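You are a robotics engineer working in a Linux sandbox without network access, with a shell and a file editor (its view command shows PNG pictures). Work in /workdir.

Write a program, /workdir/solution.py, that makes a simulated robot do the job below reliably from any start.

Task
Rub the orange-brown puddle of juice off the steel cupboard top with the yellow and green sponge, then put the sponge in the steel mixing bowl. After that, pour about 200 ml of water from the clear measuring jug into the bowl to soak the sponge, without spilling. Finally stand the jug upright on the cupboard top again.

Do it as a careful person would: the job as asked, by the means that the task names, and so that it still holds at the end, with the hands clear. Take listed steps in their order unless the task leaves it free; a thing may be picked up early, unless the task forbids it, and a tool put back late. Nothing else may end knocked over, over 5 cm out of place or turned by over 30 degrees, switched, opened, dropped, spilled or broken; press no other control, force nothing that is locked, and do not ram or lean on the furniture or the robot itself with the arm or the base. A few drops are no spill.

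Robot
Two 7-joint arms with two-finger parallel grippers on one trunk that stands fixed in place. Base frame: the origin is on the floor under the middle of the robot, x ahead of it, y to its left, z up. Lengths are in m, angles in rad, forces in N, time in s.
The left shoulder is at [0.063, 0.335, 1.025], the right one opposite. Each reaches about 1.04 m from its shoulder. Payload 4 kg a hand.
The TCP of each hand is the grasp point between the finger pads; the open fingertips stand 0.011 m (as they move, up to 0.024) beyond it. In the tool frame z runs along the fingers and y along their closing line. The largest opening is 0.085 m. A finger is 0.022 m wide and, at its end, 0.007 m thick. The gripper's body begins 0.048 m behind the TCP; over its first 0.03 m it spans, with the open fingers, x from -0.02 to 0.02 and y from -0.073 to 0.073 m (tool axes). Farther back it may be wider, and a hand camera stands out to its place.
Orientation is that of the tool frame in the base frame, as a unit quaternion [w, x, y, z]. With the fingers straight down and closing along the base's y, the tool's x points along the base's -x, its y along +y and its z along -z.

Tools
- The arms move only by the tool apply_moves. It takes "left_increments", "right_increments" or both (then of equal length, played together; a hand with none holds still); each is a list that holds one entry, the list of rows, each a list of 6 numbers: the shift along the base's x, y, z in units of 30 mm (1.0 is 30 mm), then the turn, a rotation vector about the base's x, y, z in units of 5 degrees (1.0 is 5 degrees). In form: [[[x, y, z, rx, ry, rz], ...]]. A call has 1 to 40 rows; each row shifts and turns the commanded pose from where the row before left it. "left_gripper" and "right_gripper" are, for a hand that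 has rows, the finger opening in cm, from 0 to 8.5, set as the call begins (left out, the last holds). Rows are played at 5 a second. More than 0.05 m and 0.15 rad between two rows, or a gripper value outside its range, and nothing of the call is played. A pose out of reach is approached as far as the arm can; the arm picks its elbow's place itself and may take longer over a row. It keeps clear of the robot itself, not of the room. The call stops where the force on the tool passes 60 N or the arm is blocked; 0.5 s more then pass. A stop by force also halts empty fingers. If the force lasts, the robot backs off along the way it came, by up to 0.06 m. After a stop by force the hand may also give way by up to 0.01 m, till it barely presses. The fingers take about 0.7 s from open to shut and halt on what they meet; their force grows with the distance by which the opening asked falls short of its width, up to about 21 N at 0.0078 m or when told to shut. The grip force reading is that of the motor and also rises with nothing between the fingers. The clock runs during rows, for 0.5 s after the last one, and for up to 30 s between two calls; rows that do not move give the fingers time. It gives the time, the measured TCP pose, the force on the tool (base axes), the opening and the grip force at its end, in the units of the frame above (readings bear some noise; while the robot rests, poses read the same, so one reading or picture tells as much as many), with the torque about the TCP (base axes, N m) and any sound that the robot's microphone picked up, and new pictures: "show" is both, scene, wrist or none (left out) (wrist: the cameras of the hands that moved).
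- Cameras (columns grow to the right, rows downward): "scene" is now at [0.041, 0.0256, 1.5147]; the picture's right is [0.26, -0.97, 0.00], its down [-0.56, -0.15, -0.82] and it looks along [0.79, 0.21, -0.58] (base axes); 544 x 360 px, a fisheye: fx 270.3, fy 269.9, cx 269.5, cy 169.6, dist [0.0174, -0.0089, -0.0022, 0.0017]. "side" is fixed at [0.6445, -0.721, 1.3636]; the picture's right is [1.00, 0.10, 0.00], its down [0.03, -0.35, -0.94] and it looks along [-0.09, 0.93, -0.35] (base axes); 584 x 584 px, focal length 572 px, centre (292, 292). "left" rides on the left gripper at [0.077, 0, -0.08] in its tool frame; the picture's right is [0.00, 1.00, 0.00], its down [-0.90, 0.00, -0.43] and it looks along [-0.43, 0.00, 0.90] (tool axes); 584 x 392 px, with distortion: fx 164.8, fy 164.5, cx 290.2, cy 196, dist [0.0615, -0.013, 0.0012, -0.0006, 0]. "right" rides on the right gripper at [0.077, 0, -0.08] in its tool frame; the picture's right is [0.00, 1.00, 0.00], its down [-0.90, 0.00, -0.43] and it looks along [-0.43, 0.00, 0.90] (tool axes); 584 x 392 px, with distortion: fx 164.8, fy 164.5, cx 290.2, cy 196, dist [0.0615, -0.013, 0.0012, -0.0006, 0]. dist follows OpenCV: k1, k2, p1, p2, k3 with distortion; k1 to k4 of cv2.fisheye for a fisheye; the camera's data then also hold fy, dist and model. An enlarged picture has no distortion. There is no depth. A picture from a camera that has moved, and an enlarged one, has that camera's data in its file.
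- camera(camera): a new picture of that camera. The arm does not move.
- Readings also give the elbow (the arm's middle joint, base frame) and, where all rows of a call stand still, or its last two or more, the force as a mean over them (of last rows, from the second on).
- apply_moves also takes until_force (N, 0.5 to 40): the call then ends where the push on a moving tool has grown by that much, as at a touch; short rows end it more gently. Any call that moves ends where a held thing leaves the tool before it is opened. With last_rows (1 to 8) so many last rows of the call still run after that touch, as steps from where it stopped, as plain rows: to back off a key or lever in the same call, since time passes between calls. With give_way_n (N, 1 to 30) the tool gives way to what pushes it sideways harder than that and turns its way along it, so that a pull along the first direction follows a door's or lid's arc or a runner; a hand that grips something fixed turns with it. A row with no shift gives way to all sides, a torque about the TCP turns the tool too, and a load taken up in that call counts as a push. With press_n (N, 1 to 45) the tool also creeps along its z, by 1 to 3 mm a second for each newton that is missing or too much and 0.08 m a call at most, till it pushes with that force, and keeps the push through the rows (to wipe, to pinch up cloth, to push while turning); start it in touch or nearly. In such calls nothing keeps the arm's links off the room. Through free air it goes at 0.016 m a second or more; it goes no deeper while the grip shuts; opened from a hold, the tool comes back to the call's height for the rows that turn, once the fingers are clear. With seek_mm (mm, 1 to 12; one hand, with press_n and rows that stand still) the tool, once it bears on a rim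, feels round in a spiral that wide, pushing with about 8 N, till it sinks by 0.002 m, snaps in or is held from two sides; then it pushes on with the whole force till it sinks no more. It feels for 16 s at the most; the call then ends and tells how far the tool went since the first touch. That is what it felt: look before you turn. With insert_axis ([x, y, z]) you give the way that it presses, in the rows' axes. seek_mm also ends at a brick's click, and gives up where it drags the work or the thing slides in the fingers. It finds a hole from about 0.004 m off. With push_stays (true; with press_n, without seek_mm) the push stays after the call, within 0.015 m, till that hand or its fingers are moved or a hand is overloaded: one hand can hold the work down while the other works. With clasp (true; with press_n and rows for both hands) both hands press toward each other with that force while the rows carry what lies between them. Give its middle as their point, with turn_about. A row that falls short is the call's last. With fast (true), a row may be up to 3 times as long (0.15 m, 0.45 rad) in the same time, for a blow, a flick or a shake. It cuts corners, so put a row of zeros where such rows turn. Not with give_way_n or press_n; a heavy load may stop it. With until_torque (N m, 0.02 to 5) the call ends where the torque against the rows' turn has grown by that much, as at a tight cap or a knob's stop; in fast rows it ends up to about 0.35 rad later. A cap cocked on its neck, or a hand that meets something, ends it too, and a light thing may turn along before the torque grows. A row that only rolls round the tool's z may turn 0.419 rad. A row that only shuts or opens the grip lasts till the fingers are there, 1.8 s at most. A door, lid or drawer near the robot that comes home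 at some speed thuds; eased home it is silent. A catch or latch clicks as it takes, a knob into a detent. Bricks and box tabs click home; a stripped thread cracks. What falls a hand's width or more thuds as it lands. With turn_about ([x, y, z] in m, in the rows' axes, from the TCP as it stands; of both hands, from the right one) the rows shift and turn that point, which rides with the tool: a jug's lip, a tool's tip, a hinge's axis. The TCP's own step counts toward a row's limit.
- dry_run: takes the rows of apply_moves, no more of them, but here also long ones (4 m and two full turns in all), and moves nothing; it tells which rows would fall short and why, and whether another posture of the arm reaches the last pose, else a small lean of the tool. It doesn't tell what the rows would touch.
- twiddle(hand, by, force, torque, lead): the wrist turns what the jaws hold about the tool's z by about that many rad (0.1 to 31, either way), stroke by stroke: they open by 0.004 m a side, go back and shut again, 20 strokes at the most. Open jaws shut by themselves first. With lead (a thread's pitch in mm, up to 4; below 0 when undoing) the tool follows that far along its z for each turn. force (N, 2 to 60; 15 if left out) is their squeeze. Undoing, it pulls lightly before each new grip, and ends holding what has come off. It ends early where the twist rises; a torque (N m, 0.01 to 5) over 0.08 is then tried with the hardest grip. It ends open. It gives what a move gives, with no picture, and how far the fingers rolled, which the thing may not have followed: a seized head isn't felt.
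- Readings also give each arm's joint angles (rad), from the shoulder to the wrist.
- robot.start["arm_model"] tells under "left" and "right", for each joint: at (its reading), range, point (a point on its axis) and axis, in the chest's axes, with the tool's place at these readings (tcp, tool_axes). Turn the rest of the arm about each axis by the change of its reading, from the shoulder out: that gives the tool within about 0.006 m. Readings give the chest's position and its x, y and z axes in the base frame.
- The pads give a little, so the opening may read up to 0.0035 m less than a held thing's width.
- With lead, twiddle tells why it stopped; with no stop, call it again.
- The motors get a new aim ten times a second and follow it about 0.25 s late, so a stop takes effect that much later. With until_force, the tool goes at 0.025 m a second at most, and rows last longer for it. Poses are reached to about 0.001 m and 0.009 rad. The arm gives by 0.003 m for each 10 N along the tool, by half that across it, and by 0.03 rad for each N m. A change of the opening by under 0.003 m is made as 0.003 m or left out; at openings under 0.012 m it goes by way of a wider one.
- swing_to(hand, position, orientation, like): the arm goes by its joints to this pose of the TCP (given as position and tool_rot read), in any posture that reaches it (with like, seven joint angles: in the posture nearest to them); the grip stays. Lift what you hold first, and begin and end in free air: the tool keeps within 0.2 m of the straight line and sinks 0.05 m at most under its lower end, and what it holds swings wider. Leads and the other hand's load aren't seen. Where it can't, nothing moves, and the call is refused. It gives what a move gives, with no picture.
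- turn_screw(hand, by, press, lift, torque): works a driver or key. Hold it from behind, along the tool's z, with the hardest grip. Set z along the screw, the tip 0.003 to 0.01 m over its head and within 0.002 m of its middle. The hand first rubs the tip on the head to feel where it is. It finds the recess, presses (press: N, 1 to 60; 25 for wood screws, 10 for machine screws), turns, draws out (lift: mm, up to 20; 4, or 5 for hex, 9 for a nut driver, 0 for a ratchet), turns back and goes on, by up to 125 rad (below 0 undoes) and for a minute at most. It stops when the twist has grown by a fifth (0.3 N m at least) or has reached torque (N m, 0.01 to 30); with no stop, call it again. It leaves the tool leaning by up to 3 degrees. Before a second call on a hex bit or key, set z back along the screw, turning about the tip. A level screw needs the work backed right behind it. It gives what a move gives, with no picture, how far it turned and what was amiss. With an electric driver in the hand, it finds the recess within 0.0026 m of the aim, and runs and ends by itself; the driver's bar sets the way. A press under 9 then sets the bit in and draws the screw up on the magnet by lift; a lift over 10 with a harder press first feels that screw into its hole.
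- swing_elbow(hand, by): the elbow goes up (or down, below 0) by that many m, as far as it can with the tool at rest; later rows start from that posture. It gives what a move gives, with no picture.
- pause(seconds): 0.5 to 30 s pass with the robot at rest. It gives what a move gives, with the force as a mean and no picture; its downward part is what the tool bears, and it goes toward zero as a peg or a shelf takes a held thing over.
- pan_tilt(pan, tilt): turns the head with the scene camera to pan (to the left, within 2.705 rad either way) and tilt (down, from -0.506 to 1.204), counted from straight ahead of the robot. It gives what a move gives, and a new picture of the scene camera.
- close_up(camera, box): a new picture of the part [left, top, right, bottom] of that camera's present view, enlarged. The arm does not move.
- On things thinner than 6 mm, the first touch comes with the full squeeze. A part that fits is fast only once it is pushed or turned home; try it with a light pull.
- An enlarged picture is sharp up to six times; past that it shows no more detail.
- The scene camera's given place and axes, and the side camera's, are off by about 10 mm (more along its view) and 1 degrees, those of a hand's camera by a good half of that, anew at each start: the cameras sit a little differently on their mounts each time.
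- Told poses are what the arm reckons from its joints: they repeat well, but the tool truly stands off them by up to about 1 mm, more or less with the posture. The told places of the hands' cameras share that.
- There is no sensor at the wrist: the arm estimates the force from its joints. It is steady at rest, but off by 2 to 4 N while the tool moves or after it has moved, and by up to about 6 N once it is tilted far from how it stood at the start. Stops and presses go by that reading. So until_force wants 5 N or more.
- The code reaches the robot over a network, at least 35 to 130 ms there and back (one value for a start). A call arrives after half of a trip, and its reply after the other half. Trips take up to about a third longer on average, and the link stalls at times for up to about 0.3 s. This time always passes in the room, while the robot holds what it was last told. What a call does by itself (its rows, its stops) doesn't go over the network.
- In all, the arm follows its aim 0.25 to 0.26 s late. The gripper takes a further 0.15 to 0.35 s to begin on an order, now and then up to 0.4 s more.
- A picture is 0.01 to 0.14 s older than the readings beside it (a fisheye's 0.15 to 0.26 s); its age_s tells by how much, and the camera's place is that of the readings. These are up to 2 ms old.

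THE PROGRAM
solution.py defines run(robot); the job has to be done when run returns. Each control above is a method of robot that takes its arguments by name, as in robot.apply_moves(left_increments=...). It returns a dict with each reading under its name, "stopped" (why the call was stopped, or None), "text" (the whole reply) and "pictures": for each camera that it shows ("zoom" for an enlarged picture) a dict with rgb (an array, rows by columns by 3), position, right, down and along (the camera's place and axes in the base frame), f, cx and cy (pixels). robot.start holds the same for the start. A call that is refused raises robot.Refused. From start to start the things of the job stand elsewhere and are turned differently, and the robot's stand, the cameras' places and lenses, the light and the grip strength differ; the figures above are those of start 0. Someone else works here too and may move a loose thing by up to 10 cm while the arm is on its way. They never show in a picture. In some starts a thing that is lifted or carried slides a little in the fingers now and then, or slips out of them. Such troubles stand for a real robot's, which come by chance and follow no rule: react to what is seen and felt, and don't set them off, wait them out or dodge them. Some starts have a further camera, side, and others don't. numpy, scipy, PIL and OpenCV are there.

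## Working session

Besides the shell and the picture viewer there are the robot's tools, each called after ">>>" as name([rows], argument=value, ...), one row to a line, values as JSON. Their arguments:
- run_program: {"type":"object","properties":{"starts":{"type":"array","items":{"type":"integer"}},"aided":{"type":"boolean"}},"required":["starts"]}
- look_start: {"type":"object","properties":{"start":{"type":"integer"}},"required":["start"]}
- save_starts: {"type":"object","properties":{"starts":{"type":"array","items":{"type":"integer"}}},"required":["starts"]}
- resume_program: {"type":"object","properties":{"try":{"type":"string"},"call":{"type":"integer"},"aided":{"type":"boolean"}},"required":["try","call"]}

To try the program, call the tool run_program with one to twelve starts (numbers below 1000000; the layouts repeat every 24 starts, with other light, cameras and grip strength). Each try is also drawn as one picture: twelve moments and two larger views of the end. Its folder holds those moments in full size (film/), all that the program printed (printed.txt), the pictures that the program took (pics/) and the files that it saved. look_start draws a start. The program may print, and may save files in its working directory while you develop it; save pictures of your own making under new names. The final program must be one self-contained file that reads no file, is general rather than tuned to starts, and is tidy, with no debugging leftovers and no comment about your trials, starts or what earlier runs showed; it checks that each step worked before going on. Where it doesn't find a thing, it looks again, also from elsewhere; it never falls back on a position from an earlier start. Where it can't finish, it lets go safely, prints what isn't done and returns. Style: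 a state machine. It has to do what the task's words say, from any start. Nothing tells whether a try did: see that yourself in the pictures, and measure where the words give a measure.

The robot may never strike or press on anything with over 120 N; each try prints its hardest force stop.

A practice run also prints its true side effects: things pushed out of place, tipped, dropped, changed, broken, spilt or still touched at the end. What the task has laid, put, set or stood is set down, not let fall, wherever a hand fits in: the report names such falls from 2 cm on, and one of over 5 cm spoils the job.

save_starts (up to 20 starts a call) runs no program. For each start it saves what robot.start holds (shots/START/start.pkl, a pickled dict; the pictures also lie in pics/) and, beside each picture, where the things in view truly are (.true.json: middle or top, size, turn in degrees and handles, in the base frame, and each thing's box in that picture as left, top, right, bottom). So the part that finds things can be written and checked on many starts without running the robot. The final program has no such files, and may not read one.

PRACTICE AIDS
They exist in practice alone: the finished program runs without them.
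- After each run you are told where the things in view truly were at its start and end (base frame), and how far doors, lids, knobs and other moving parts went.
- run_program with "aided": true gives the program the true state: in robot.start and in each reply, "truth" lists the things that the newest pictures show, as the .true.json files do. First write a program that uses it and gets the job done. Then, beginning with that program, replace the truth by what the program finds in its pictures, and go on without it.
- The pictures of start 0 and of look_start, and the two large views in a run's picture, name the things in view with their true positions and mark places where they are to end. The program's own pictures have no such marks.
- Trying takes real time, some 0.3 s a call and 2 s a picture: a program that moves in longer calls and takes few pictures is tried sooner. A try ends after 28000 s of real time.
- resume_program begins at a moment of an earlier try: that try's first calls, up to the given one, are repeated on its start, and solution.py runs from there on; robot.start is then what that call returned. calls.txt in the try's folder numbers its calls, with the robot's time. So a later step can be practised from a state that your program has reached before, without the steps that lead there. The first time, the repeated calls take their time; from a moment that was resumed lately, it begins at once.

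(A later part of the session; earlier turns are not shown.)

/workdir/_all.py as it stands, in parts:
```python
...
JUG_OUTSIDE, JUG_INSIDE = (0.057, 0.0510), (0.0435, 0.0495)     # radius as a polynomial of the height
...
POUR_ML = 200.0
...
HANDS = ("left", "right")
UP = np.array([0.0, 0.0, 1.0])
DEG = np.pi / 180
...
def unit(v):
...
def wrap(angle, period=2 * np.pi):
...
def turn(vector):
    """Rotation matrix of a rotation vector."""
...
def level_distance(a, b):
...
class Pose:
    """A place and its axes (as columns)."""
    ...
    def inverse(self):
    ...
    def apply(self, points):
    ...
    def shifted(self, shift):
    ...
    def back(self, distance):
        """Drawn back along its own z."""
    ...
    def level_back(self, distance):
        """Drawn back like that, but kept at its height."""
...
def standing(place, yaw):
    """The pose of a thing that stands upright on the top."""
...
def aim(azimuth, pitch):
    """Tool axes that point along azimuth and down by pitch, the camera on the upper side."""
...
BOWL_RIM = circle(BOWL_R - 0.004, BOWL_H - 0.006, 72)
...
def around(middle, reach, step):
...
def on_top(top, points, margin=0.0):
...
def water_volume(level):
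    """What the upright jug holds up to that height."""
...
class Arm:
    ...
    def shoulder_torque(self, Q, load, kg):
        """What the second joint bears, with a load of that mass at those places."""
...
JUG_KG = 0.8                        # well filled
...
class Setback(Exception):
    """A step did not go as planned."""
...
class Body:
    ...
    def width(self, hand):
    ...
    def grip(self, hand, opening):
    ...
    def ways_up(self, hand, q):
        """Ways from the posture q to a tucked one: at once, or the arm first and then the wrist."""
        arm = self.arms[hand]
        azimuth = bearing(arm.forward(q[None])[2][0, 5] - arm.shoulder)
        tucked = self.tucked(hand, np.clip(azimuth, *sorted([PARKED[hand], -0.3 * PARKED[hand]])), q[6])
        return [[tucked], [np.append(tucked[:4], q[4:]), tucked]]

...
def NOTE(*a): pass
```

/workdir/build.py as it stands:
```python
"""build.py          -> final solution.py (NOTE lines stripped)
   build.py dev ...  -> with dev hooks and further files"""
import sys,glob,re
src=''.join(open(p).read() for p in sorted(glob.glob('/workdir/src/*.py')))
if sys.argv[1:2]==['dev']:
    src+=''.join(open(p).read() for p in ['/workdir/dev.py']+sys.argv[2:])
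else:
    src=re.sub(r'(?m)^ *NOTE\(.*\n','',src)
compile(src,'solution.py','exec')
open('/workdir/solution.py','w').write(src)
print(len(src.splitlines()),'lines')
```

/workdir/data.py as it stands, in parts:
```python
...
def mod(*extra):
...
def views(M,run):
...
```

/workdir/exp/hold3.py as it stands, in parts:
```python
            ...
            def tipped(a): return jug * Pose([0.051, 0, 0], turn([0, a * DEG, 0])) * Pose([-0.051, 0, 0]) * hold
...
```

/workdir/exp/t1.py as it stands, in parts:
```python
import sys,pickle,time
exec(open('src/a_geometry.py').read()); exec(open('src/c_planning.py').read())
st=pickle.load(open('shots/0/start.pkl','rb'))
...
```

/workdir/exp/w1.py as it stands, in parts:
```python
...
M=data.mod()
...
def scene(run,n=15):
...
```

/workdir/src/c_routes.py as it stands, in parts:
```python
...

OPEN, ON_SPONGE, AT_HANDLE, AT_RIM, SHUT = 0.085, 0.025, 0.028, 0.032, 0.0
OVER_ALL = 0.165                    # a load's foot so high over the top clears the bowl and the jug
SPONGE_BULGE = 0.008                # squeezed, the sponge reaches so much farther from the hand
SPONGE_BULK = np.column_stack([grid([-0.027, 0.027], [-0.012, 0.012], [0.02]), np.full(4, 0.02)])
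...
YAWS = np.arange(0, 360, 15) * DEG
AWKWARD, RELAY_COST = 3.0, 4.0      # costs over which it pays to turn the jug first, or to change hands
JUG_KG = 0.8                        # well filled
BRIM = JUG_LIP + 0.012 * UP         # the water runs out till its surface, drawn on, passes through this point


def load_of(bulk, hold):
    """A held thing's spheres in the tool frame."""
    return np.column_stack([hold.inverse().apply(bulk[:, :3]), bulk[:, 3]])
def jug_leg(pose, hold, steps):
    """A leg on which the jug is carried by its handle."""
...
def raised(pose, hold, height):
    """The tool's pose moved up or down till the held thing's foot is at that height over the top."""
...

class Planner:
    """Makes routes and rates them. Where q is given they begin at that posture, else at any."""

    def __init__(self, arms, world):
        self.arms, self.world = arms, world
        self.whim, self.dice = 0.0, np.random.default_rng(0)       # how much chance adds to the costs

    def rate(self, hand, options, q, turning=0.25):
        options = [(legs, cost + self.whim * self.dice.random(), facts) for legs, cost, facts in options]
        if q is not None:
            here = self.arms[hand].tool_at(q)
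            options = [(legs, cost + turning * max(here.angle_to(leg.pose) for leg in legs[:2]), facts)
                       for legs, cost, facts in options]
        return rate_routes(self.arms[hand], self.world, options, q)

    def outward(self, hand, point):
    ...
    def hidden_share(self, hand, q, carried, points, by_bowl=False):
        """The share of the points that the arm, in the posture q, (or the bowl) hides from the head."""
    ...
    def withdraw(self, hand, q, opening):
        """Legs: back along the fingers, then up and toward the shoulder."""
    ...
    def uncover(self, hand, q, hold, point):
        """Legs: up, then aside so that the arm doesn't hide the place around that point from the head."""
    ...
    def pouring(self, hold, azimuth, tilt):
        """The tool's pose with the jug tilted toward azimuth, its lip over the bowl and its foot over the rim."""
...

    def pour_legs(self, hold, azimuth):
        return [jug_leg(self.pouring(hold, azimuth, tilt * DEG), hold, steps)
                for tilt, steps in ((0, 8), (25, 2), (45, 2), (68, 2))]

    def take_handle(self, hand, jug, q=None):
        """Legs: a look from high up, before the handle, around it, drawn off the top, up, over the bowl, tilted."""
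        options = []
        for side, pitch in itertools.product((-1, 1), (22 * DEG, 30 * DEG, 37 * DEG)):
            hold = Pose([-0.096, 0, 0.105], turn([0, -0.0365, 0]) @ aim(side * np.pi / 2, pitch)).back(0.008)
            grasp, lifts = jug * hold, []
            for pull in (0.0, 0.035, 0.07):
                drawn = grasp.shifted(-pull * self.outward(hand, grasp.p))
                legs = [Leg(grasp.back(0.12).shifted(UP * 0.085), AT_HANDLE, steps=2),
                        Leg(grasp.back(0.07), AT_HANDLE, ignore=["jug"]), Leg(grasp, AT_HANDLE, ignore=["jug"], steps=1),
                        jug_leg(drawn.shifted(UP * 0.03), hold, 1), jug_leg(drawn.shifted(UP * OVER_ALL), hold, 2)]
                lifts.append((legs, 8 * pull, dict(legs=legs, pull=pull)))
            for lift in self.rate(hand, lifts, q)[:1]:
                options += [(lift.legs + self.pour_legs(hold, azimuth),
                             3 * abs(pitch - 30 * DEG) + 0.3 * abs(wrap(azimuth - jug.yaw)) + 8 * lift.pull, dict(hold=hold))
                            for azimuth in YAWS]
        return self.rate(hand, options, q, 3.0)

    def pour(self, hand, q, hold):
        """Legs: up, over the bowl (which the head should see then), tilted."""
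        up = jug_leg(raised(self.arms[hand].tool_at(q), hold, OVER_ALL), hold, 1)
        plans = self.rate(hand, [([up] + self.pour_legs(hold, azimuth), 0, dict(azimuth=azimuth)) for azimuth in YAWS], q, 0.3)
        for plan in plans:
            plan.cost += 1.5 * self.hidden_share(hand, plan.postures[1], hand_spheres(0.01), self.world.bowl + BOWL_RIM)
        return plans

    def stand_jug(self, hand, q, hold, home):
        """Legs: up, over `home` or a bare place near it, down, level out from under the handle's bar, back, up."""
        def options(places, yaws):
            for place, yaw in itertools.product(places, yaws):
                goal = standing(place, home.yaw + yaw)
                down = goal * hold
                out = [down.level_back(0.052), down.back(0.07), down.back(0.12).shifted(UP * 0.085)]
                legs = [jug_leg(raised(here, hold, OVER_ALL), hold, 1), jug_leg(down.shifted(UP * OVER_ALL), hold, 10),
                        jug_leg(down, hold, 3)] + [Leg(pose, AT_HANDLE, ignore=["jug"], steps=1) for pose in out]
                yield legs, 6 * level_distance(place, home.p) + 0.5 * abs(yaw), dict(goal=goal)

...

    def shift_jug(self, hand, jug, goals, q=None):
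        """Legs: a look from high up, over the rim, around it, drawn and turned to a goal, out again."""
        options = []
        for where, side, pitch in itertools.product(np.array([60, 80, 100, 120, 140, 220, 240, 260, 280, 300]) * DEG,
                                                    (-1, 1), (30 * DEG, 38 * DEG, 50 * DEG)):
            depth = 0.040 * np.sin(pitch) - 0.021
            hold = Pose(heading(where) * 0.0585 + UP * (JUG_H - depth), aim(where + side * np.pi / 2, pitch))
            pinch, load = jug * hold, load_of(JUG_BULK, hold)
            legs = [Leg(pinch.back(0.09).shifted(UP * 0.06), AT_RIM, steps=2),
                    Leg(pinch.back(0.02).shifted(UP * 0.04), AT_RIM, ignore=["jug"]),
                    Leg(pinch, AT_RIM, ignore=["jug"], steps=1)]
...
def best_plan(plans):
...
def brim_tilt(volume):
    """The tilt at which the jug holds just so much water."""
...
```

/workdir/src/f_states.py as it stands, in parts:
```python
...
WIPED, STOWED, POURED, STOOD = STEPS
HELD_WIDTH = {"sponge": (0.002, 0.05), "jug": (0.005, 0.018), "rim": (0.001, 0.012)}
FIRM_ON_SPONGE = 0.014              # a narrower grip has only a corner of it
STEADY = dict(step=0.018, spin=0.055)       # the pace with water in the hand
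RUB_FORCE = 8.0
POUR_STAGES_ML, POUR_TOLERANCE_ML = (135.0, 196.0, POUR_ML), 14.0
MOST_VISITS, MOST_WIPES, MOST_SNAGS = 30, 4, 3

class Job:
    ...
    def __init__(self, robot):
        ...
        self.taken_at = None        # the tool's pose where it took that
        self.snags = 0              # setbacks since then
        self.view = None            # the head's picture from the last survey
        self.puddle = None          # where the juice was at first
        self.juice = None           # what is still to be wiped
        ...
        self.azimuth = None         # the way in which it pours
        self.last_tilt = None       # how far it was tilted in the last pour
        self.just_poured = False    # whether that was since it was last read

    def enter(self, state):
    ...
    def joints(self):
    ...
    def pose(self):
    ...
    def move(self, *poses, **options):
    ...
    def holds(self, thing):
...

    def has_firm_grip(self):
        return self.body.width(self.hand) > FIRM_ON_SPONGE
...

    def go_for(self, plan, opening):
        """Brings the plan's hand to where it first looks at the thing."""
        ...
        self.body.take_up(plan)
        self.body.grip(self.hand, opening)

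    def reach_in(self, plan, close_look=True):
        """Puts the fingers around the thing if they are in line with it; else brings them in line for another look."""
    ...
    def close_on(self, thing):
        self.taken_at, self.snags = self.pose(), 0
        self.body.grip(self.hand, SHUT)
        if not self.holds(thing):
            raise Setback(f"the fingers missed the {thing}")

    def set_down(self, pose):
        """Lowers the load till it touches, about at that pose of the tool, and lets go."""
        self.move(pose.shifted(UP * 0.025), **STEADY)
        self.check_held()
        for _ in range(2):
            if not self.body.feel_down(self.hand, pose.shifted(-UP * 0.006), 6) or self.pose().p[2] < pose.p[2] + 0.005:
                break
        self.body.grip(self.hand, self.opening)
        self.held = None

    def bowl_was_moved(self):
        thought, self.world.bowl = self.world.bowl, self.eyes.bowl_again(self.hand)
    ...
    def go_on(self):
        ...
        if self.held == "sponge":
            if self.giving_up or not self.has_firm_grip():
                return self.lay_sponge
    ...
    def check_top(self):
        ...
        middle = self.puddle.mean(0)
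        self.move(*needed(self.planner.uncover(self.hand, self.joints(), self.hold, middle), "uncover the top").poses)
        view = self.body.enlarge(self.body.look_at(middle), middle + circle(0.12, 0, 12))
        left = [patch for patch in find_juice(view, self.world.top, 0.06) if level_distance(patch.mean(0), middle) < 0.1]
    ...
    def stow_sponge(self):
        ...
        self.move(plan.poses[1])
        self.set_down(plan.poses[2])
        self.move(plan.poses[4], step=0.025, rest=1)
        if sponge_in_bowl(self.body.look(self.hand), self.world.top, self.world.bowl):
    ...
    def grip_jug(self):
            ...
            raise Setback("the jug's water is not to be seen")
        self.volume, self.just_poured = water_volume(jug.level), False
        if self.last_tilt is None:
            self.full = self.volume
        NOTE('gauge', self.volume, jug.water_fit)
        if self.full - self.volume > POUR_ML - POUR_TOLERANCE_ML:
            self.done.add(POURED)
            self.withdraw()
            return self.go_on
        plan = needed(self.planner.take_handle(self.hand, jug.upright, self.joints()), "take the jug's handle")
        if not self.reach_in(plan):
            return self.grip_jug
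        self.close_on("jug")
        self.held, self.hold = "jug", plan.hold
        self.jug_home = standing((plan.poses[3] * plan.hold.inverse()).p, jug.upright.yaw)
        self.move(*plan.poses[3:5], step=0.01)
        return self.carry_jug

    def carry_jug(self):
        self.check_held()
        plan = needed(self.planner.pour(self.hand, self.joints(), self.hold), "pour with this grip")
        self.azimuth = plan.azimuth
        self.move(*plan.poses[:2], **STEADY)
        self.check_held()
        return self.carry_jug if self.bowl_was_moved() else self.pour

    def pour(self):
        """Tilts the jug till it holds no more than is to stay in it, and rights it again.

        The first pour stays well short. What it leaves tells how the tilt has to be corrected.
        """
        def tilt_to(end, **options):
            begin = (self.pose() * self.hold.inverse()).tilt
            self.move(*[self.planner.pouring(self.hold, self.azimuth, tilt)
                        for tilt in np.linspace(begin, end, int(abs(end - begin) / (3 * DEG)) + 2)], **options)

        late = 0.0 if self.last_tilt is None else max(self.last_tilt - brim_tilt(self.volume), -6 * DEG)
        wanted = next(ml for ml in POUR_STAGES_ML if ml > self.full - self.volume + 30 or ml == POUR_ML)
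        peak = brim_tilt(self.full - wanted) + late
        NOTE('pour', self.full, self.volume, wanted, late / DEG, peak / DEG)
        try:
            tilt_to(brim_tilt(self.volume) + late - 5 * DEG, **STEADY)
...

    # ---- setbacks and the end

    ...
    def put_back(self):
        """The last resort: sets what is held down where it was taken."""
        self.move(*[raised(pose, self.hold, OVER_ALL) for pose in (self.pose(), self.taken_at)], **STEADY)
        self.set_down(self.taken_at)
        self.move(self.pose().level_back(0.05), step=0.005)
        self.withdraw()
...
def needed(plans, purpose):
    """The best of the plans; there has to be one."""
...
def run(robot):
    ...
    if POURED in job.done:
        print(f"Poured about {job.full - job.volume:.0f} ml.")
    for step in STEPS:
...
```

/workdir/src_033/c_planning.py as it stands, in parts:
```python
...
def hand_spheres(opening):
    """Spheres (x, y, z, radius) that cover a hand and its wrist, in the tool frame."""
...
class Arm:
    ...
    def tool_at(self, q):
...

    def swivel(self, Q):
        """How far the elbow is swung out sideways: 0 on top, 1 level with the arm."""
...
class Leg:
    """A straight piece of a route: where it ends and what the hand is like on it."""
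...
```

```bash
cd /workdir && python - <<'E'
def sub(f,a,b):
    s=open(f).read(); assert s.count(a)==1,(f,a,s.count(a)); open(f,'w').write(s.replace(a,b))
def between(f,a,b,new):
    s=open(f).read(); i=s.index(a); j=s.index(b,i); open(f,'w').write(s[:i]+new+s[j:])
P='src/c_planning.py'; S='src/f_states.py'; R='src/c_routes.py'
sub(P,'''    def swivel(self, Q):''','''    def in_reach(self, pose):
        """The pose, drawn level toward the shoulder if the arm would have to be straight for it."""
        wrist = pose.back(self.hand).p - self.shoulder
        most = np.sqrt(max((self.upper + self.fore - 0.012) ** 2 - wrist[2] ** 2, 0))
        return pose.shifted(-max(np.hypot(*wrist[:2]) - most, 0) * unit(wrist * [1, 1, 0]))

    def swivel(self, Q):''')
sub(R,'''OPEN, ON_SPONGE, AT_HANDLE, AT_RIM, SHUT = 0.085, 0.025, 0.028, 0.032, 0.0
OVER_ALL = 0.165                    # a load's foot so high over the top clears the bowl and the jug
''','''OPEN, ON_SPONGE, AT_RIM, SHUT = 0.085, 0.025, 0.032, 0.0
AT_HANDLE, SNUG = 0.028, 0.018      # only the snug fingers go deep enough without brushing the jug's wall
OVER_ALL = 0.165                    # a load's foot so high over the top clears the bowl and the jug
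''')
sub(R,'''JUG_KG = 0.8                        # well filled
''','''JUG_KG = 0.8                        # well filled
SLANT = 22 * DEG                    # carried upright, a full jug pries the fingers apart; tipped so far it doesn't
HANDLE_GRIPS = ((22 * DEG, 0.108, 0.002, 0.0),      # pitch, height on the handle, how far short of it, cost
                (30 * DEG, 0.105, 0.004, 0.15),
                (37 * DEG, 0.102, 0.007, 0.9))
''')
sub(R,'''class Planner:
''','''def tipped(jug, tilt):
    """The standing jug's pose when tipped over the front edge of its foot."""
    edge = np.array([JUG_OUTSIDE[1], 0, 0])
    return jug * Pose(edge, turn([0, tilt, 0])) * Pose(-edge)


class Planner:
''')
sub(R,'''# how much chance adds to the costs
''','''# how much chance adds to the costs
        self.slant = SLANT                                          # how far the jug is tipped on its way
''')
sub(R,'''        here = self.arms[hand].tool_at(q)
        return [Leg(raised(here, hold, height), ON_SPONGE, load, ["top", "bowl floor"], 1),
                Leg(raised(goal, hold, height), ON_SPONGE, load, ["top"], 8)]
''','''        arm = self.arms[hand]
        return [Leg(arm.in_reach(raised(arm.tool_at(q), hold, height)), ON_SPONGE, load, ["top", "bowl floor"], 2),
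                Leg(arm.in_reach(raised(goal, hold, height)), ON_SPONGE, load, ["top"], 8)]
''')
between(R,'    def pour_legs(self','    def shift_jug(self','''    def pour_legs(self, hold, azimuth):
        return [jug_leg(self.pouring(hold, azimuth, tilt), hold, steps)
                for tilt, steps in ((self.slant, 8), (45 * DEG, 2), (68 * DEG, 2))]

    def lift_jug(self, hand, q, hold):
        """The leg that brings the held jug to the height at which it is carried."""
        return jug_leg(raised(self.arms[hand].tool_at(q), hold, OVER_ALL + JUG_OUTSIDE[1] * np.sin(self.slant)), hold, 1)

    def take_handle(self, hand, jug, q=None):
        """Legs: a look from high up, before the handle, at it, around it, tipped, drawn off, up, over the bowl, tilted."""
        options = []
        for side, (pitch, height, short, cost) in itertools.product((-1, 1), HANDLE_GRIPS):
            hold = Pose([-0.096, 0, height], turn([0, -0.0365, 0]) @ aim(side * np.pi / 2, pitch)).back(short)
            grasp, lifts = jug * hold, []
            way_in = [Leg(grasp.back(0.125).shifted(UP * 0.085), AT_HANDLE, steps=2),
                      Leg(grasp.back(0.075), AT_HANDLE, ignore=["jug"]),
                      Leg(grasp.back(0.01), AT_HANDLE, ignore=["jug"], steps=1), Leg(grasp, SNUG, ignore=["jug"], steps=1)]
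            for slide, pull in itertools.product((0.0, 0.04), (0.0, 0.035, 0.07)):
                slanted = (tipped(jug, self.slant) * hold).shifted(UP * 0.005 - slide * jug.R[:, 0])
                drawn = slanted.shifted(-pull * self.outward(hand, grasp.p))
                legs = way_in + [jug_leg(slanted, hold, 2), jug_leg(drawn.shifted(UP * 0.025), hold, 1),
                                 jug_leg(drawn.shifted(UP * (OVER_ALL - 0.005)), hold, 2)]
                detour = 3 * slide + 8 * pull
                lifts.append((legs, detour, dict(legs=legs, detour=detour)))
            for lift in self.rate(hand, lifts, q)[:1]:
                options += [(lift.legs + self.pour_legs(hold, azimuth),
                             cost + lift.detour + 0.3 * abs(wrap(azimuth - jug.yaw)), dict(hold=hold)) for azimuth in YAWS]
        return self.rate(hand, options, q, 3.0)

    def pour(self, hand, q, hold):
        """Legs: up, over the bowl (which the head should see then), tilted."""
        up = self.lift_jug(hand, q, hold)
        plans = self.rate(hand, [([up] + self.pour_legs(hold, azimuth), 0, dict(azimuth=azimuth)) for azimuth in YAWS], q, 0.3)
        for plan in plans:
            plan.cost += 1.5 * self.hidden_share(hand, plan.postures[1], hand_spheres(0.01), self.world.bowl + BOWL_RIM)
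        return plans

    def stand_jug(self, hand, q, hold, home):
        """Legs: up, over `home` or a bare place near it, down, level out from under the handle's bar, back, up."""
        def options(places, yaws):
            for place, yaw, slide in itertools.product(places, yaws, (0.0, 0.04)):
                goal = standing(place, home.yaw + yaw)
                down, over = goal * hold, (tipped(goal, self.slant) * hold).shifted(UP * OVER_ALL - slide * goal.R[:, 0])
                out = [down.level_back(0.057), down.back(0.075), down.back(0.125).shifted(UP * 0.085)]
                legs = [up, jug_leg(over, hold, 10), jug_leg(down, hold, 4)] \\
                    + [Leg(pose, AT_HANDLE, ignore=["jug"], steps=1) for pose in out]
                yield legs, 6 * level_distance(place, home.p) + 0.5 * abs(yaw) + slide, dict(goal=goal)

        up = self.lift_jug(hand, q, hold)
        bare = [p for p in self.world.bare if on_top(self.world.top, p, -0.13)]
        bare.sort(key=lambda p: level_distance(p, home.p))
        return self.rate(hand, options([home.p], [0]), q, 0.0) \\
            or self.rate(hand, options([home.p] + bare[:200:5], around(0, 80, 20) * DEG), q, 0.0)

''')

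sub(S,'''FIRM_ON_SPONGE = 0.014              # a narrower grip has only a corner of it
''','''FIRM_WIDTH = {"sponge": (0.014, 0.05), "jug": (0.008, 0.0125)}     # else it has slid in the fingers
''')
sub(S,"MOST_VISITS, MOST_WIPES, MOST_SNAGS = 30, 4, 3","MOST_VISITS, MOST_WIPES, MOST_SNAGS, MOST_GRIPS = 30, 4, 3, 6")
sub(S,'''        self.snags = 0              # setbacks since then
''','''        self.snags = 0              # setbacks since then
        self.grips = collections.Counter()              # how often each thing was taken
''')
sub(S,'''        self.last_tilt = None       # how far it was tilted in the last pour
        self.just_poured = False    # whether that was since it was last read
''','''        self.last_tilt = None       # how far it was tilted in the last pour, if that ran to its end
        self.just_poured = False    # whether there was a pour since it was last read
''')
between(S,'    def has_firm_grip','    def go_for','''    def has_slid(self):
        """Whether the held thing sits so badly that it is to be set down and taken anew, while that may still help."""
        least, most = FIRM_WIDTH[self.held]
        return not least < self.body.width(self.hand) < most and self.grips[self.held] < MOST_GRIPS

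    def check_held(self):
        if not self.holds(self.held):
            raise Setback(f"the {self.held} is no longer in the hand")

    def check_firm(self):
        self.check_held()
        if self.has_slid():
            raise Setback(f"the {self.held} has slid in the fingers")

''')
sub(S,'''        self.taken_at, self.snags = self.pose(), 0
''','''        self.taken_at, self.snags = self.pose(), 0
        self.grips[thing] += 1
''')
sub(S,'''    def set_down(self, pose):''','''    def set_down(self, pose, opening):''')
sub(S,'''        self.body.grip(self.hand, self.opening)
        self.held = None
''','''        self.body.grip(self.hand, opening)
        self.held = None
''')
sub(S,"if self.giving_up or not self.has_firm_grip():","if self.giving_up or self.has_slid():")
sub(S,'''        self.check_held()
        if not self.has_firm_grip():
            return self.lay_sponge
''','''        self.check_firm()
''')
sub(S,'''        self.move(*needed(self.planner.uncover(self.hand, self.joints(), self.hold, middle), "uncover the top").poses)
''','''        plan = best_plan(self.planner.uncover(self.hand, self.joints(), self.hold, middle))
        if plan is not None:
            self.move(*plan.poses)
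''')
s=open(S).read()
s=s.replace('''        self.set_down(plan.poses[2])
        self.move(plan.poses[4]''','''        self.set_down(plan.poses[2], OPEN)
        self.move(plan.poses[4]''')
open(S,'w').write(s)
between(S,'        self.volume, self.just_poured = water_volume','    # ---- setbacks and the end','''        self.volume, self.just_poured = water_volume(jug.level), False
        NOTE('gauge', self.volume, jug.water_fit)
        if self.poured() > POUR_ML - POUR_TOLERANCE_ML:
            self.done.add(POURED)
            self.withdraw()
            return self.go_on
        self.planner.slant = np.clip(brim_tilt(self.volume) - 20 * DEG, 0, SLANT)
        plan = needed(self.planner.take_handle(self.hand, jug.upright, self.joints()), "take the jug's handle")
        if not self.reach_in(plan):
            return self.grip_jug
        self.body.grip(self.hand, SNUG)
        self.move(plan.poses[3], step=0.004, within=0.004)
        self.close_on("jug")
        self.held, self.hold = "jug", plan.hold
        self.jug_home = standing((plan.poses[5] * (tipped(Pose([0, 0, 0]), self.planner.slant) * plan.hold).inverse()).p, jug.upright.yaw)
        self.move(*plan.poses[4:7], step=0.01, spin=0.045)
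        return self.carry_jug

    def carry_jug(self):
        self.check_firm()
        plan = needed(self.planner.pour(self.hand, self.joints(), self.hold), "pour with this grip")
        self.azimuth = plan.azimuth
        self.move(*plan.poses[:2], **STEADY)
        self.check_firm()
        return self.carry_jug if self.bowl_was_moved() else self.pour

    def pour(self):
        """Tilts the jug till it holds no more than is to stay in it, and brings it back.

        The first pour stays well short. What it leaves tells how the tilt has to be corrected.
        """
        def tilt():
            return (self.pose() * self.hold.inverse()).tilt

        def tilt_to(end, **options):
            tilts = np.linspace(tilt(), end, int(abs(end - tilt()) / (3 * DEG)) + 2)
            self.move(*[self.planner.pouring(self.hold, self.azimuth, angle) for angle in tilts], **options)

        late = 0.0 if self.last_tilt is None else max(self.last_tilt - brim_tilt(self.volume), -6 * DEG)
        self.full, self.last_tilt, self.just_poured = self.full or self.volume, None, True
        wanted = next(ml for ml in POUR_STAGES_ML if ml > self.poured() + 30 or ml == POUR_ML)
        peak = brim_tilt(self.full - wanted) + late
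        NOTE('pour', self.full, self.volume, wanted, late / DEG, peak / DEG)
        try:
            tilt_to(brim_tilt(self.volume) + late - 5 * DEG, **STEADY)
            self.check_firm()
            tilt_to(peak - 1.2 * DEG, spin=0.015, rest=5)
            tilt_to(peak, spin=0.008, rest=18)
            self.last_tilt = tilt()
            NOTE('peak', self)
        finally:
            tilt_to(self.planner.slant, **STEADY)
        return self.stand_jug

    def stand_jug(self):
        self.check_held()
        plan = needed(self.planner.stand_jug(self.hand, self.joints(), self.hold, self.jug_home), "stand the jug down")
        self.move(*plan.poses[:2], **STEADY)
        self.set_down(plan.poses[2], SNUG)
        self.world.jug = plan.goal
        self.move(*[pose.shifted(-UP * 0.003) for pose in plan.poses[2:4]], step=0.005)     # lets a leaning jug settle
        self.move(plan.poses[4], step=0.012, opening=AT_HANDLE, rest=3)
        if self.just_poured and not self.giving_up:
            return self.grip_jug
        self.withdraw()
        return self.go_on

''')
sub(S,'''        self.jug_home = standing((plan.poses[5] * (tipped(Pose([0, 0, 0]), self.planner.slant) * plan.hold).inverse()).p, jug.upright.yaw)
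''','''        self.jug_home = jug.upright.shifted(plan.pull)
''')
sub(R,'''                drawn = slanted.shifted(-pull * self.outward(hand, grasp.p))
''','''                shift = -pull * self.outward(hand, grasp.p)
                drawn = slanted.shifted(shift)
''')
sub(R,"dict(legs=legs, detour=detour)","dict(legs=legs, detour=detour, pull=shift)")
sub(R,"0.3 * abs(wrap(azimuth - jug.yaw)), dict(hold=hold)) for azimuth in YAWS]","0.3 * abs(wrap(azimuth - jug.yaw)), dict(hold=hold, pull=lift.pull))\n                            for azimuth in YAWS]")
sub(S,'''    def bowl_was_moved(self):''','''    def poured(self):
        return 0.0 if self.full is None else self.full - self.volume

    def bowl_was_moved(self):''')
sub(S,'print(f"Poured about {job.full - job.volume:.0f} ml.")','print(f"Poured about {job.poured():.0f} ml.")')
sub(S,'''        self.move(*[raised(pose, self.hold, OVER_ALL) for pose in (self.pose(), self.taken_at)], **STEADY)
        self.set_down(self.taken_at)
''','''        arm = self.body.arms[self.hand]
        self.move(*[arm.in_reach(raised(pose, self.hold, OVER_ALL)) for pose in (self.pose(), self.taken_at)], **STEADY)
        self.set_down(self.taken_at, self.opening)
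''')
E
python build.py dev && cat exp/w1.py && python - <<'E'
import sys; sys.path.insert(0,'/workdir')
import data; M=data.mod()
print([(v,round(M.brim_tilt(v)/M.DEG,1)) for v in (300,430,640,700,800,900)])
E
```

```text
1921 lines
import sys,time; sys.path.insert(0,'/workdir')
import data,cv2,numpy as np,pickle
M=data.mod()
from _all import *
np.set_printoptions(precision=3,suppress=True,linewidth=200)
def scene(run,n=15):
    V=data.views(M,run); st=pickle.load(open(f'/workdir/runs/{run}/views.pkl','rb'))['start']
    v=V[n]; T=v.truth; w=World(); w.top=find_top(v); w.posts=find_posts(v,w.top); w.bare=find_bare(v,w.top)
    w.bowl=at_height(T['steel mixing bowl']['centre'],.9); w.jug=data.jug_truth(M,T['measuring jug'])
    return w,Planner({h:Arm(st,h) for h in HANDS},w),find_sponge(v,w.top),find_puddle(v,w.top),V
if __name__=='__main__':
    w,P,sp,juice,V=scene('025_start19')
    print(w.posts,len(w.bare),w.jug.p,w.jug.yaw/DEG,juice.mean(0),np.ptp(juice,axis=0))
    print(np.array(w.bare))
    for h in HANDS:
        for p in P.pick_sponge(h,sp)[:3]:
            print(h,p.cost,len(P.wipe(h,p.end,p.hold,0.09,juice)),len(P.relay(h,p.end,p.hold,sp.size)))
            j=w.jug; w.jug=None; print('   nojug',len(P.wipe(h,p.end,p.hold,0.09,juice))); w.jug=j
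    v=V[15]; im=data.draw(v,w.bare,k=2); im=data.draw(v,juice[::5],(0,255,0),im,2)
    cv2.imwrite('/workdir/v/a.png',im[...,::-1])
[(300, 59.6), (430, 54.5), (640, 46.2), (700, 43.4), (800, 38.2), (900, 32.2)]
```

```bash
cd /workdir && cat > exp/w5.py <<'E'
import sys; sys.path.insert(0,'/workdir/exp')
from w1 import *
import glob,os,multiprocessing as mp
def one(s):
    run=[os.path.basename(d) for k in (s+48,s+24,s) for d in sorted(glob.glob(f'/workdir/runs/0[23][4564]_start{k}'),reverse=True)][0]
    V=data.views(M,run); n=[k for k,v in V.items() if v.state=='survey' and v.model=='fisheye'][0]
    w,P,sp,juice,V=scene(run,n); t=time.time()
    p=best_plan([p for h in HANDS for p in P.take_handle(h,w.jug)]); t=time.time()-t
    if p is None: return f'{s} {run} none {t:.1f}s'
    pitch=np.degrees(np.arcsin(-p.hold.R[2,2])); st=best_plan(P.stand_jug(p.hand,p.postures[7],p.hold,w.jug.shifted(p.pull)))
    return f'{s} {run} {p.hand} cost {p.cost:.1f} pitch {pitch:.0f} pull {np.linalg.norm(p.pull):.3f} stand {st and round(st.cost,1)} {t:.1f}s'
if __name__=='__main__':
    with mp.Pool(4) as pool: print('\n'.join(pool.map(one,range(24))))
E
OMP_NUM_THREADS=1 python exp/w5.py; for d in runs/027_start* runs/033_start*; do s=${d##*start}; echo -n "$((s%24)):$(grep -c '== turn_jug' $d/log.txt) "; done
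```

```text
12:1 13:1 14:0 15:0 16:1 17:0 18:2 19:1 20:0 21:1 22:0 23:0 17:0 0:0 10:1 3:1 20:0 13:1 6:0 9:0 23:0 9:0 16:1 9:0 multiprocessing.pool.RemoteTraceback: 
"""
Traceback (most recent call last):
  File "/workdir/exp/w5.py", line 6, in one
    V=data.views(M,run); n=[k for k,v in V.items() if v.state=='survey' and v.model=='fisheye'][0]
  File "/workdir/data.py", line 24, in views
    d=pickle.load(open(f'/workdir/runs/{run}/views.pkl','rb')); b=M.Body(Fake(d['start']),None); out={}
                  ~~~~^^^^^^^^^^^^^^^^^^^^^^^^^^^^^^^^^^^^^^^
FileNotFoundError: [Errno 2] No such file or directory: '/workdir/runs/036_start49/views.pkl'
"""

The above exception was the direct cause of the following exception:

Traceback (most recent call last):
  File "/workdir/exp/w5.py", line 13, in <module>
    with mp.Pool(4) as pool: print('\n'.join(pool.map(one,range(24))))
                                             ~~~~~~~~^^^^^^^^^^^^^^^
FileNotFoundError: [Errno 2] No such file or directory: '/workdir/runs/036_start49/views.pkl'
```

```bash
cd /workdir && sed -i "s#run=\[os.path.basename.*#run=f'034_start{s+48}' if s<12 else f'026_start{s}' if os.path.exists(f'/workdir/runs/026_start{s}/views.pkl') else [os.path.basename(d) for d in sorted(glob.glob(f'/workdir/runs/02[45]_start{s}'))][-1]#" exp/w5.py && OMP_NUM_THREADS=1 python exp/w5.py 2>&1 | tail -25
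```

```text
0 034_start48 none 0.1s
1 034_start49 none 0.0s
2 034_start50 none 0.2s
3 034_start51 none 0.0s
4 034_start52 right cost 0.2 pitch 22 pull 0.000 stand 0.1 0.4s
5 034_start53 left cost 0.7 pitch 22 pull 0.000 stand 0.3 1.2s
6 034_start54 right cost 1.2 pitch 30 pull 0.000 stand 0.3 0.6s
7 034_start55 right cost 1.5 pitch 22 pull 0.035 stand 0.3 0.1s
8 034_start56 right cost 1.3 pitch 22 pull 0.000 stand 0.8 0.3s
9 034_start57 left cost 1.1 pitch 30 pull 0.000 stand 0.7 0.5s
10 034_start58 none 0.4s
11 034_start59 right cost 1.2 pitch 22 pull 0.035 stand 0.1 0.4s
12 024_start12 none 0.0s
13 024_start13 none 0.0s
14 024_start14 none 0.1s
15 024_start15 right cost 1.0 pitch 30 pull 0.000 stand 0.6 0.4s
16 024_start16 none 0.0s
17 024_start17 right cost 1.9 pitch 22 pull 0.000 stand 0.5 0.4s
18 024_start18 none 0.0s
19 026_start19 none 0.0s
20 025_start20 none 0.1s
21 025_start21 none 0.0s
22 025_start22 none 0.1s
23 025_start23 left cost 0.5 pitch 22 pull 0.000 stand 0.9 0.4s
```

```bash
cd /workdir && cat > exp/w6.py <<'E'
import sys; sys.path.insert(0,'/workdir/exp')
from w1 import *
import _all
for run in ('034_start48','024_start14','025_start20','025_start22'):
    V=data.views(M,run); n=[k for k,v in V.items() if v.state=='survey' and v.model=='fisheye'][0]
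    w,P,sp,juice,V=scene(run,n); print(run,w.jug.p,w.jug.yaw/DEG,w.bowl,[(p.round(2),round(t,2)) for p,r,t in w.posts])
    for sl in (0,8,15,22):
        P.slant=sl*DEG; p=best_plan([p for h in HANDS for p in P.take_handle(h,w.jug)])
        if p is None: print('  ',sl,None); continue
        arm=P.arms[p.hand]
        print('  ',sl,p.hand,'cost %.1f pitch %.0f'%(p.cost,np.degrees(np.arcsin(-p.hold.R[2,2]))),p.pull,'wrist',np.array([np.linalg.norm(q.back(arm.hand).p-arm.shoulder) for q in p.poses[2:8]]),round(arm.upper+arm.fore,3),
          'torque',arm.shoulder_torque(p.postures[3:8],np.array([(q*p.hold.inverse()).apply([0,0,0.07]) for q in p.poses[3:8]]),JUG_KG).round(1))
E
python exp/w6.py
```

```text
034_start48 [0.86  0.188 0.9  ] 130.0 [0.556 0.222 0.9  ] [(array([0.93, 0.44, 0.99]), np.float64(1.05)), (array([ 0.93, -0.81,  1.08]), np.float64(1.12))]
   0 None
   8 None
   15 None
   22 None
024_start14 [ 0.964 -0.02   0.9  ] 79.0 [0.587 0.351 0.9  ] [(array([0.93, 0.47, 0.99]), np.float64(1.04)), (array([ 0.93, -0.75,  1.08]), np.float64(1.11)), (array([0.93, 0.73, 0.95]), np.float64(0.96))]
   0 None
   8 None
   15 None
   22 None
025_start20 [0.873 0.031 0.9  ] -15.000000000000002 [0.68  0.298 0.9  ] [(array([0.93, 0.43, 1.03]), np.float64(1.09)), (array([ 0.93, -0.75,  1.08]), np.float64(1.11)), (array([0.93, 0.73, 0.94]), np.float64(0.96)), (array([0.93, 0.47, 0.95]), np.float64(0.96))]
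   0 right cost 0.8 pitch 22 [-0. -0.  0.] wrist [0.655 0.658 0.623 0.628 0.669 0.589] 0.735 torque [34.1 32.3 32.2 31.8 29.3]
   8 right cost 1.0 pitch 22 [-0. -0.  0.] wrist [0.655 0.658 0.656 0.661 0.704 0.603] 0.735 torque [34.1 33.4 33.3 33.1 29.4]
   15 None
   22 None
025_start22 [ 0.865 -0.077  0.9  ] -123.0 [0.586 0.311 0.9  ] [(array([0.93, 0.38, 1.03]), np.float64(1.09)), (array([ 0.93, -0.81,  1.08]), np.float64(1.11)), (array([0.93, 0.37, 0.95]), np.float64(0.98))]
   0 None
   8 None
   15 None
   22 None
```

```bash
cd /workdir && python - <<'E'
def sub(f,a,b):
    s=open(f).read(); assert s.count(a)==1,(f,a,s.count(a)); open(f,'w').write(s.replace(a,b))
def between(f,a,b,new):
    s=open(f).read(); i=s.index(a); j=s.index(b,i); open(f,'w').write(s[:i]+new+s[j:])
S='src/f_states.py'; R='src/c_routes.py'
between(R,'            for slide, pull in itertools.product((0.0, 0.04)','            for lift in self.rate','''            for slide, pull in itertools.product((0.0, 0.04), (0.0, 0.035, 0.07)):
                shift = -pull * self.outward(hand, grasp.p)
                drawn = (tipped(jug, self.slant) * hold).shifted(shift - slide * jug.R[:, 0])
                legs = way_in + [jug_leg(drawn.shifted(UP * 0.012), hold, 1), jug_leg(drawn.shifted(UP * OVER_ALL), hold, 3)]
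                detour = 3 * slide + 8 * pull
                lifts.append((legs, detour, dict(legs=legs, detour=detour, pull=shift)))
''')
sub(R,"around it, tipped, drawn off, up, over","around it, tipped off the top, up, over")
sub(S,"plan.poses[4:7]","plan.poses[4:6]")
E
sed -i 's/p.postures\[7\]/p.postures[6]/' exp/w5.py; OMP_NUM_THREADS=1 python exp/w5.py 2>&1 | tail -25
```

```text
0 034_start48 right cost 2.6 pitch 30 pull 0.070 stand 1.0 0.3s
1 034_start49 none 0.0s
2 034_start50 right cost 1.3 pitch 30 pull 0.070 stand 0.3 0.3s
3 034_start51 none 0.0s
4 034_start52 right cost 0.2 pitch 22 pull 0.000 stand 0.1 0.5s
5 034_start53 right cost 0.6 pitch 22 pull 0.000 stand 0.6 1.2s
6 034_start54 left cost 0.6 pitch 22 pull 0.035 stand 0.6 1.2s
7 034_start55 right cost 0.8 pitch 22 pull 0.035 stand 0.3 0.4s
8 034_start56 right cost 1.3 pitch 22 pull 0.000 stand 0.8 0.3s
9 034_start57 left cost 1.1 pitch 30 pull 0.000 stand 0.7 0.6s
10 034_start58 none 0.2s
11 034_start59 right cost 1.2 pitch 22 pull 0.035 stand 0.1 0.4s
12 024_start12 right cost 3.2 pitch 22 pull 0.035 stand 1.6 0.3s
13 024_start13 none 0.0s
14 024_start14 right cost 1.5 pitch 22 pull 0.070 stand 0.7 0.4s
15 024_start15 right cost 0.8 pitch 30 pull 0.035 stand 0.4 0.7s
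16 024_start16 none 0.0s
17 024_start17 right cost 1.9 pitch 30 pull 0.000 stand 0.5 0.4s
18 024_start18 none 0.0s
19 026_start19 none 0.0s
20 025_start20 right cost 0.9 pitch 22 pull 0.070 stand 0.1 0.1s
21 025_start21 none 0.0s
22 025_start22 left cost 2.0 pitch 37 pull 0.070 stand 0.5 0.2s
23 025_start23 left cost 0.5 pitch 22 pull 0.000 stand 1.0 0.4s
```

```bash
cd /workdir && python build.py dev exp/chaos.py
```

```text
1958 lines
```

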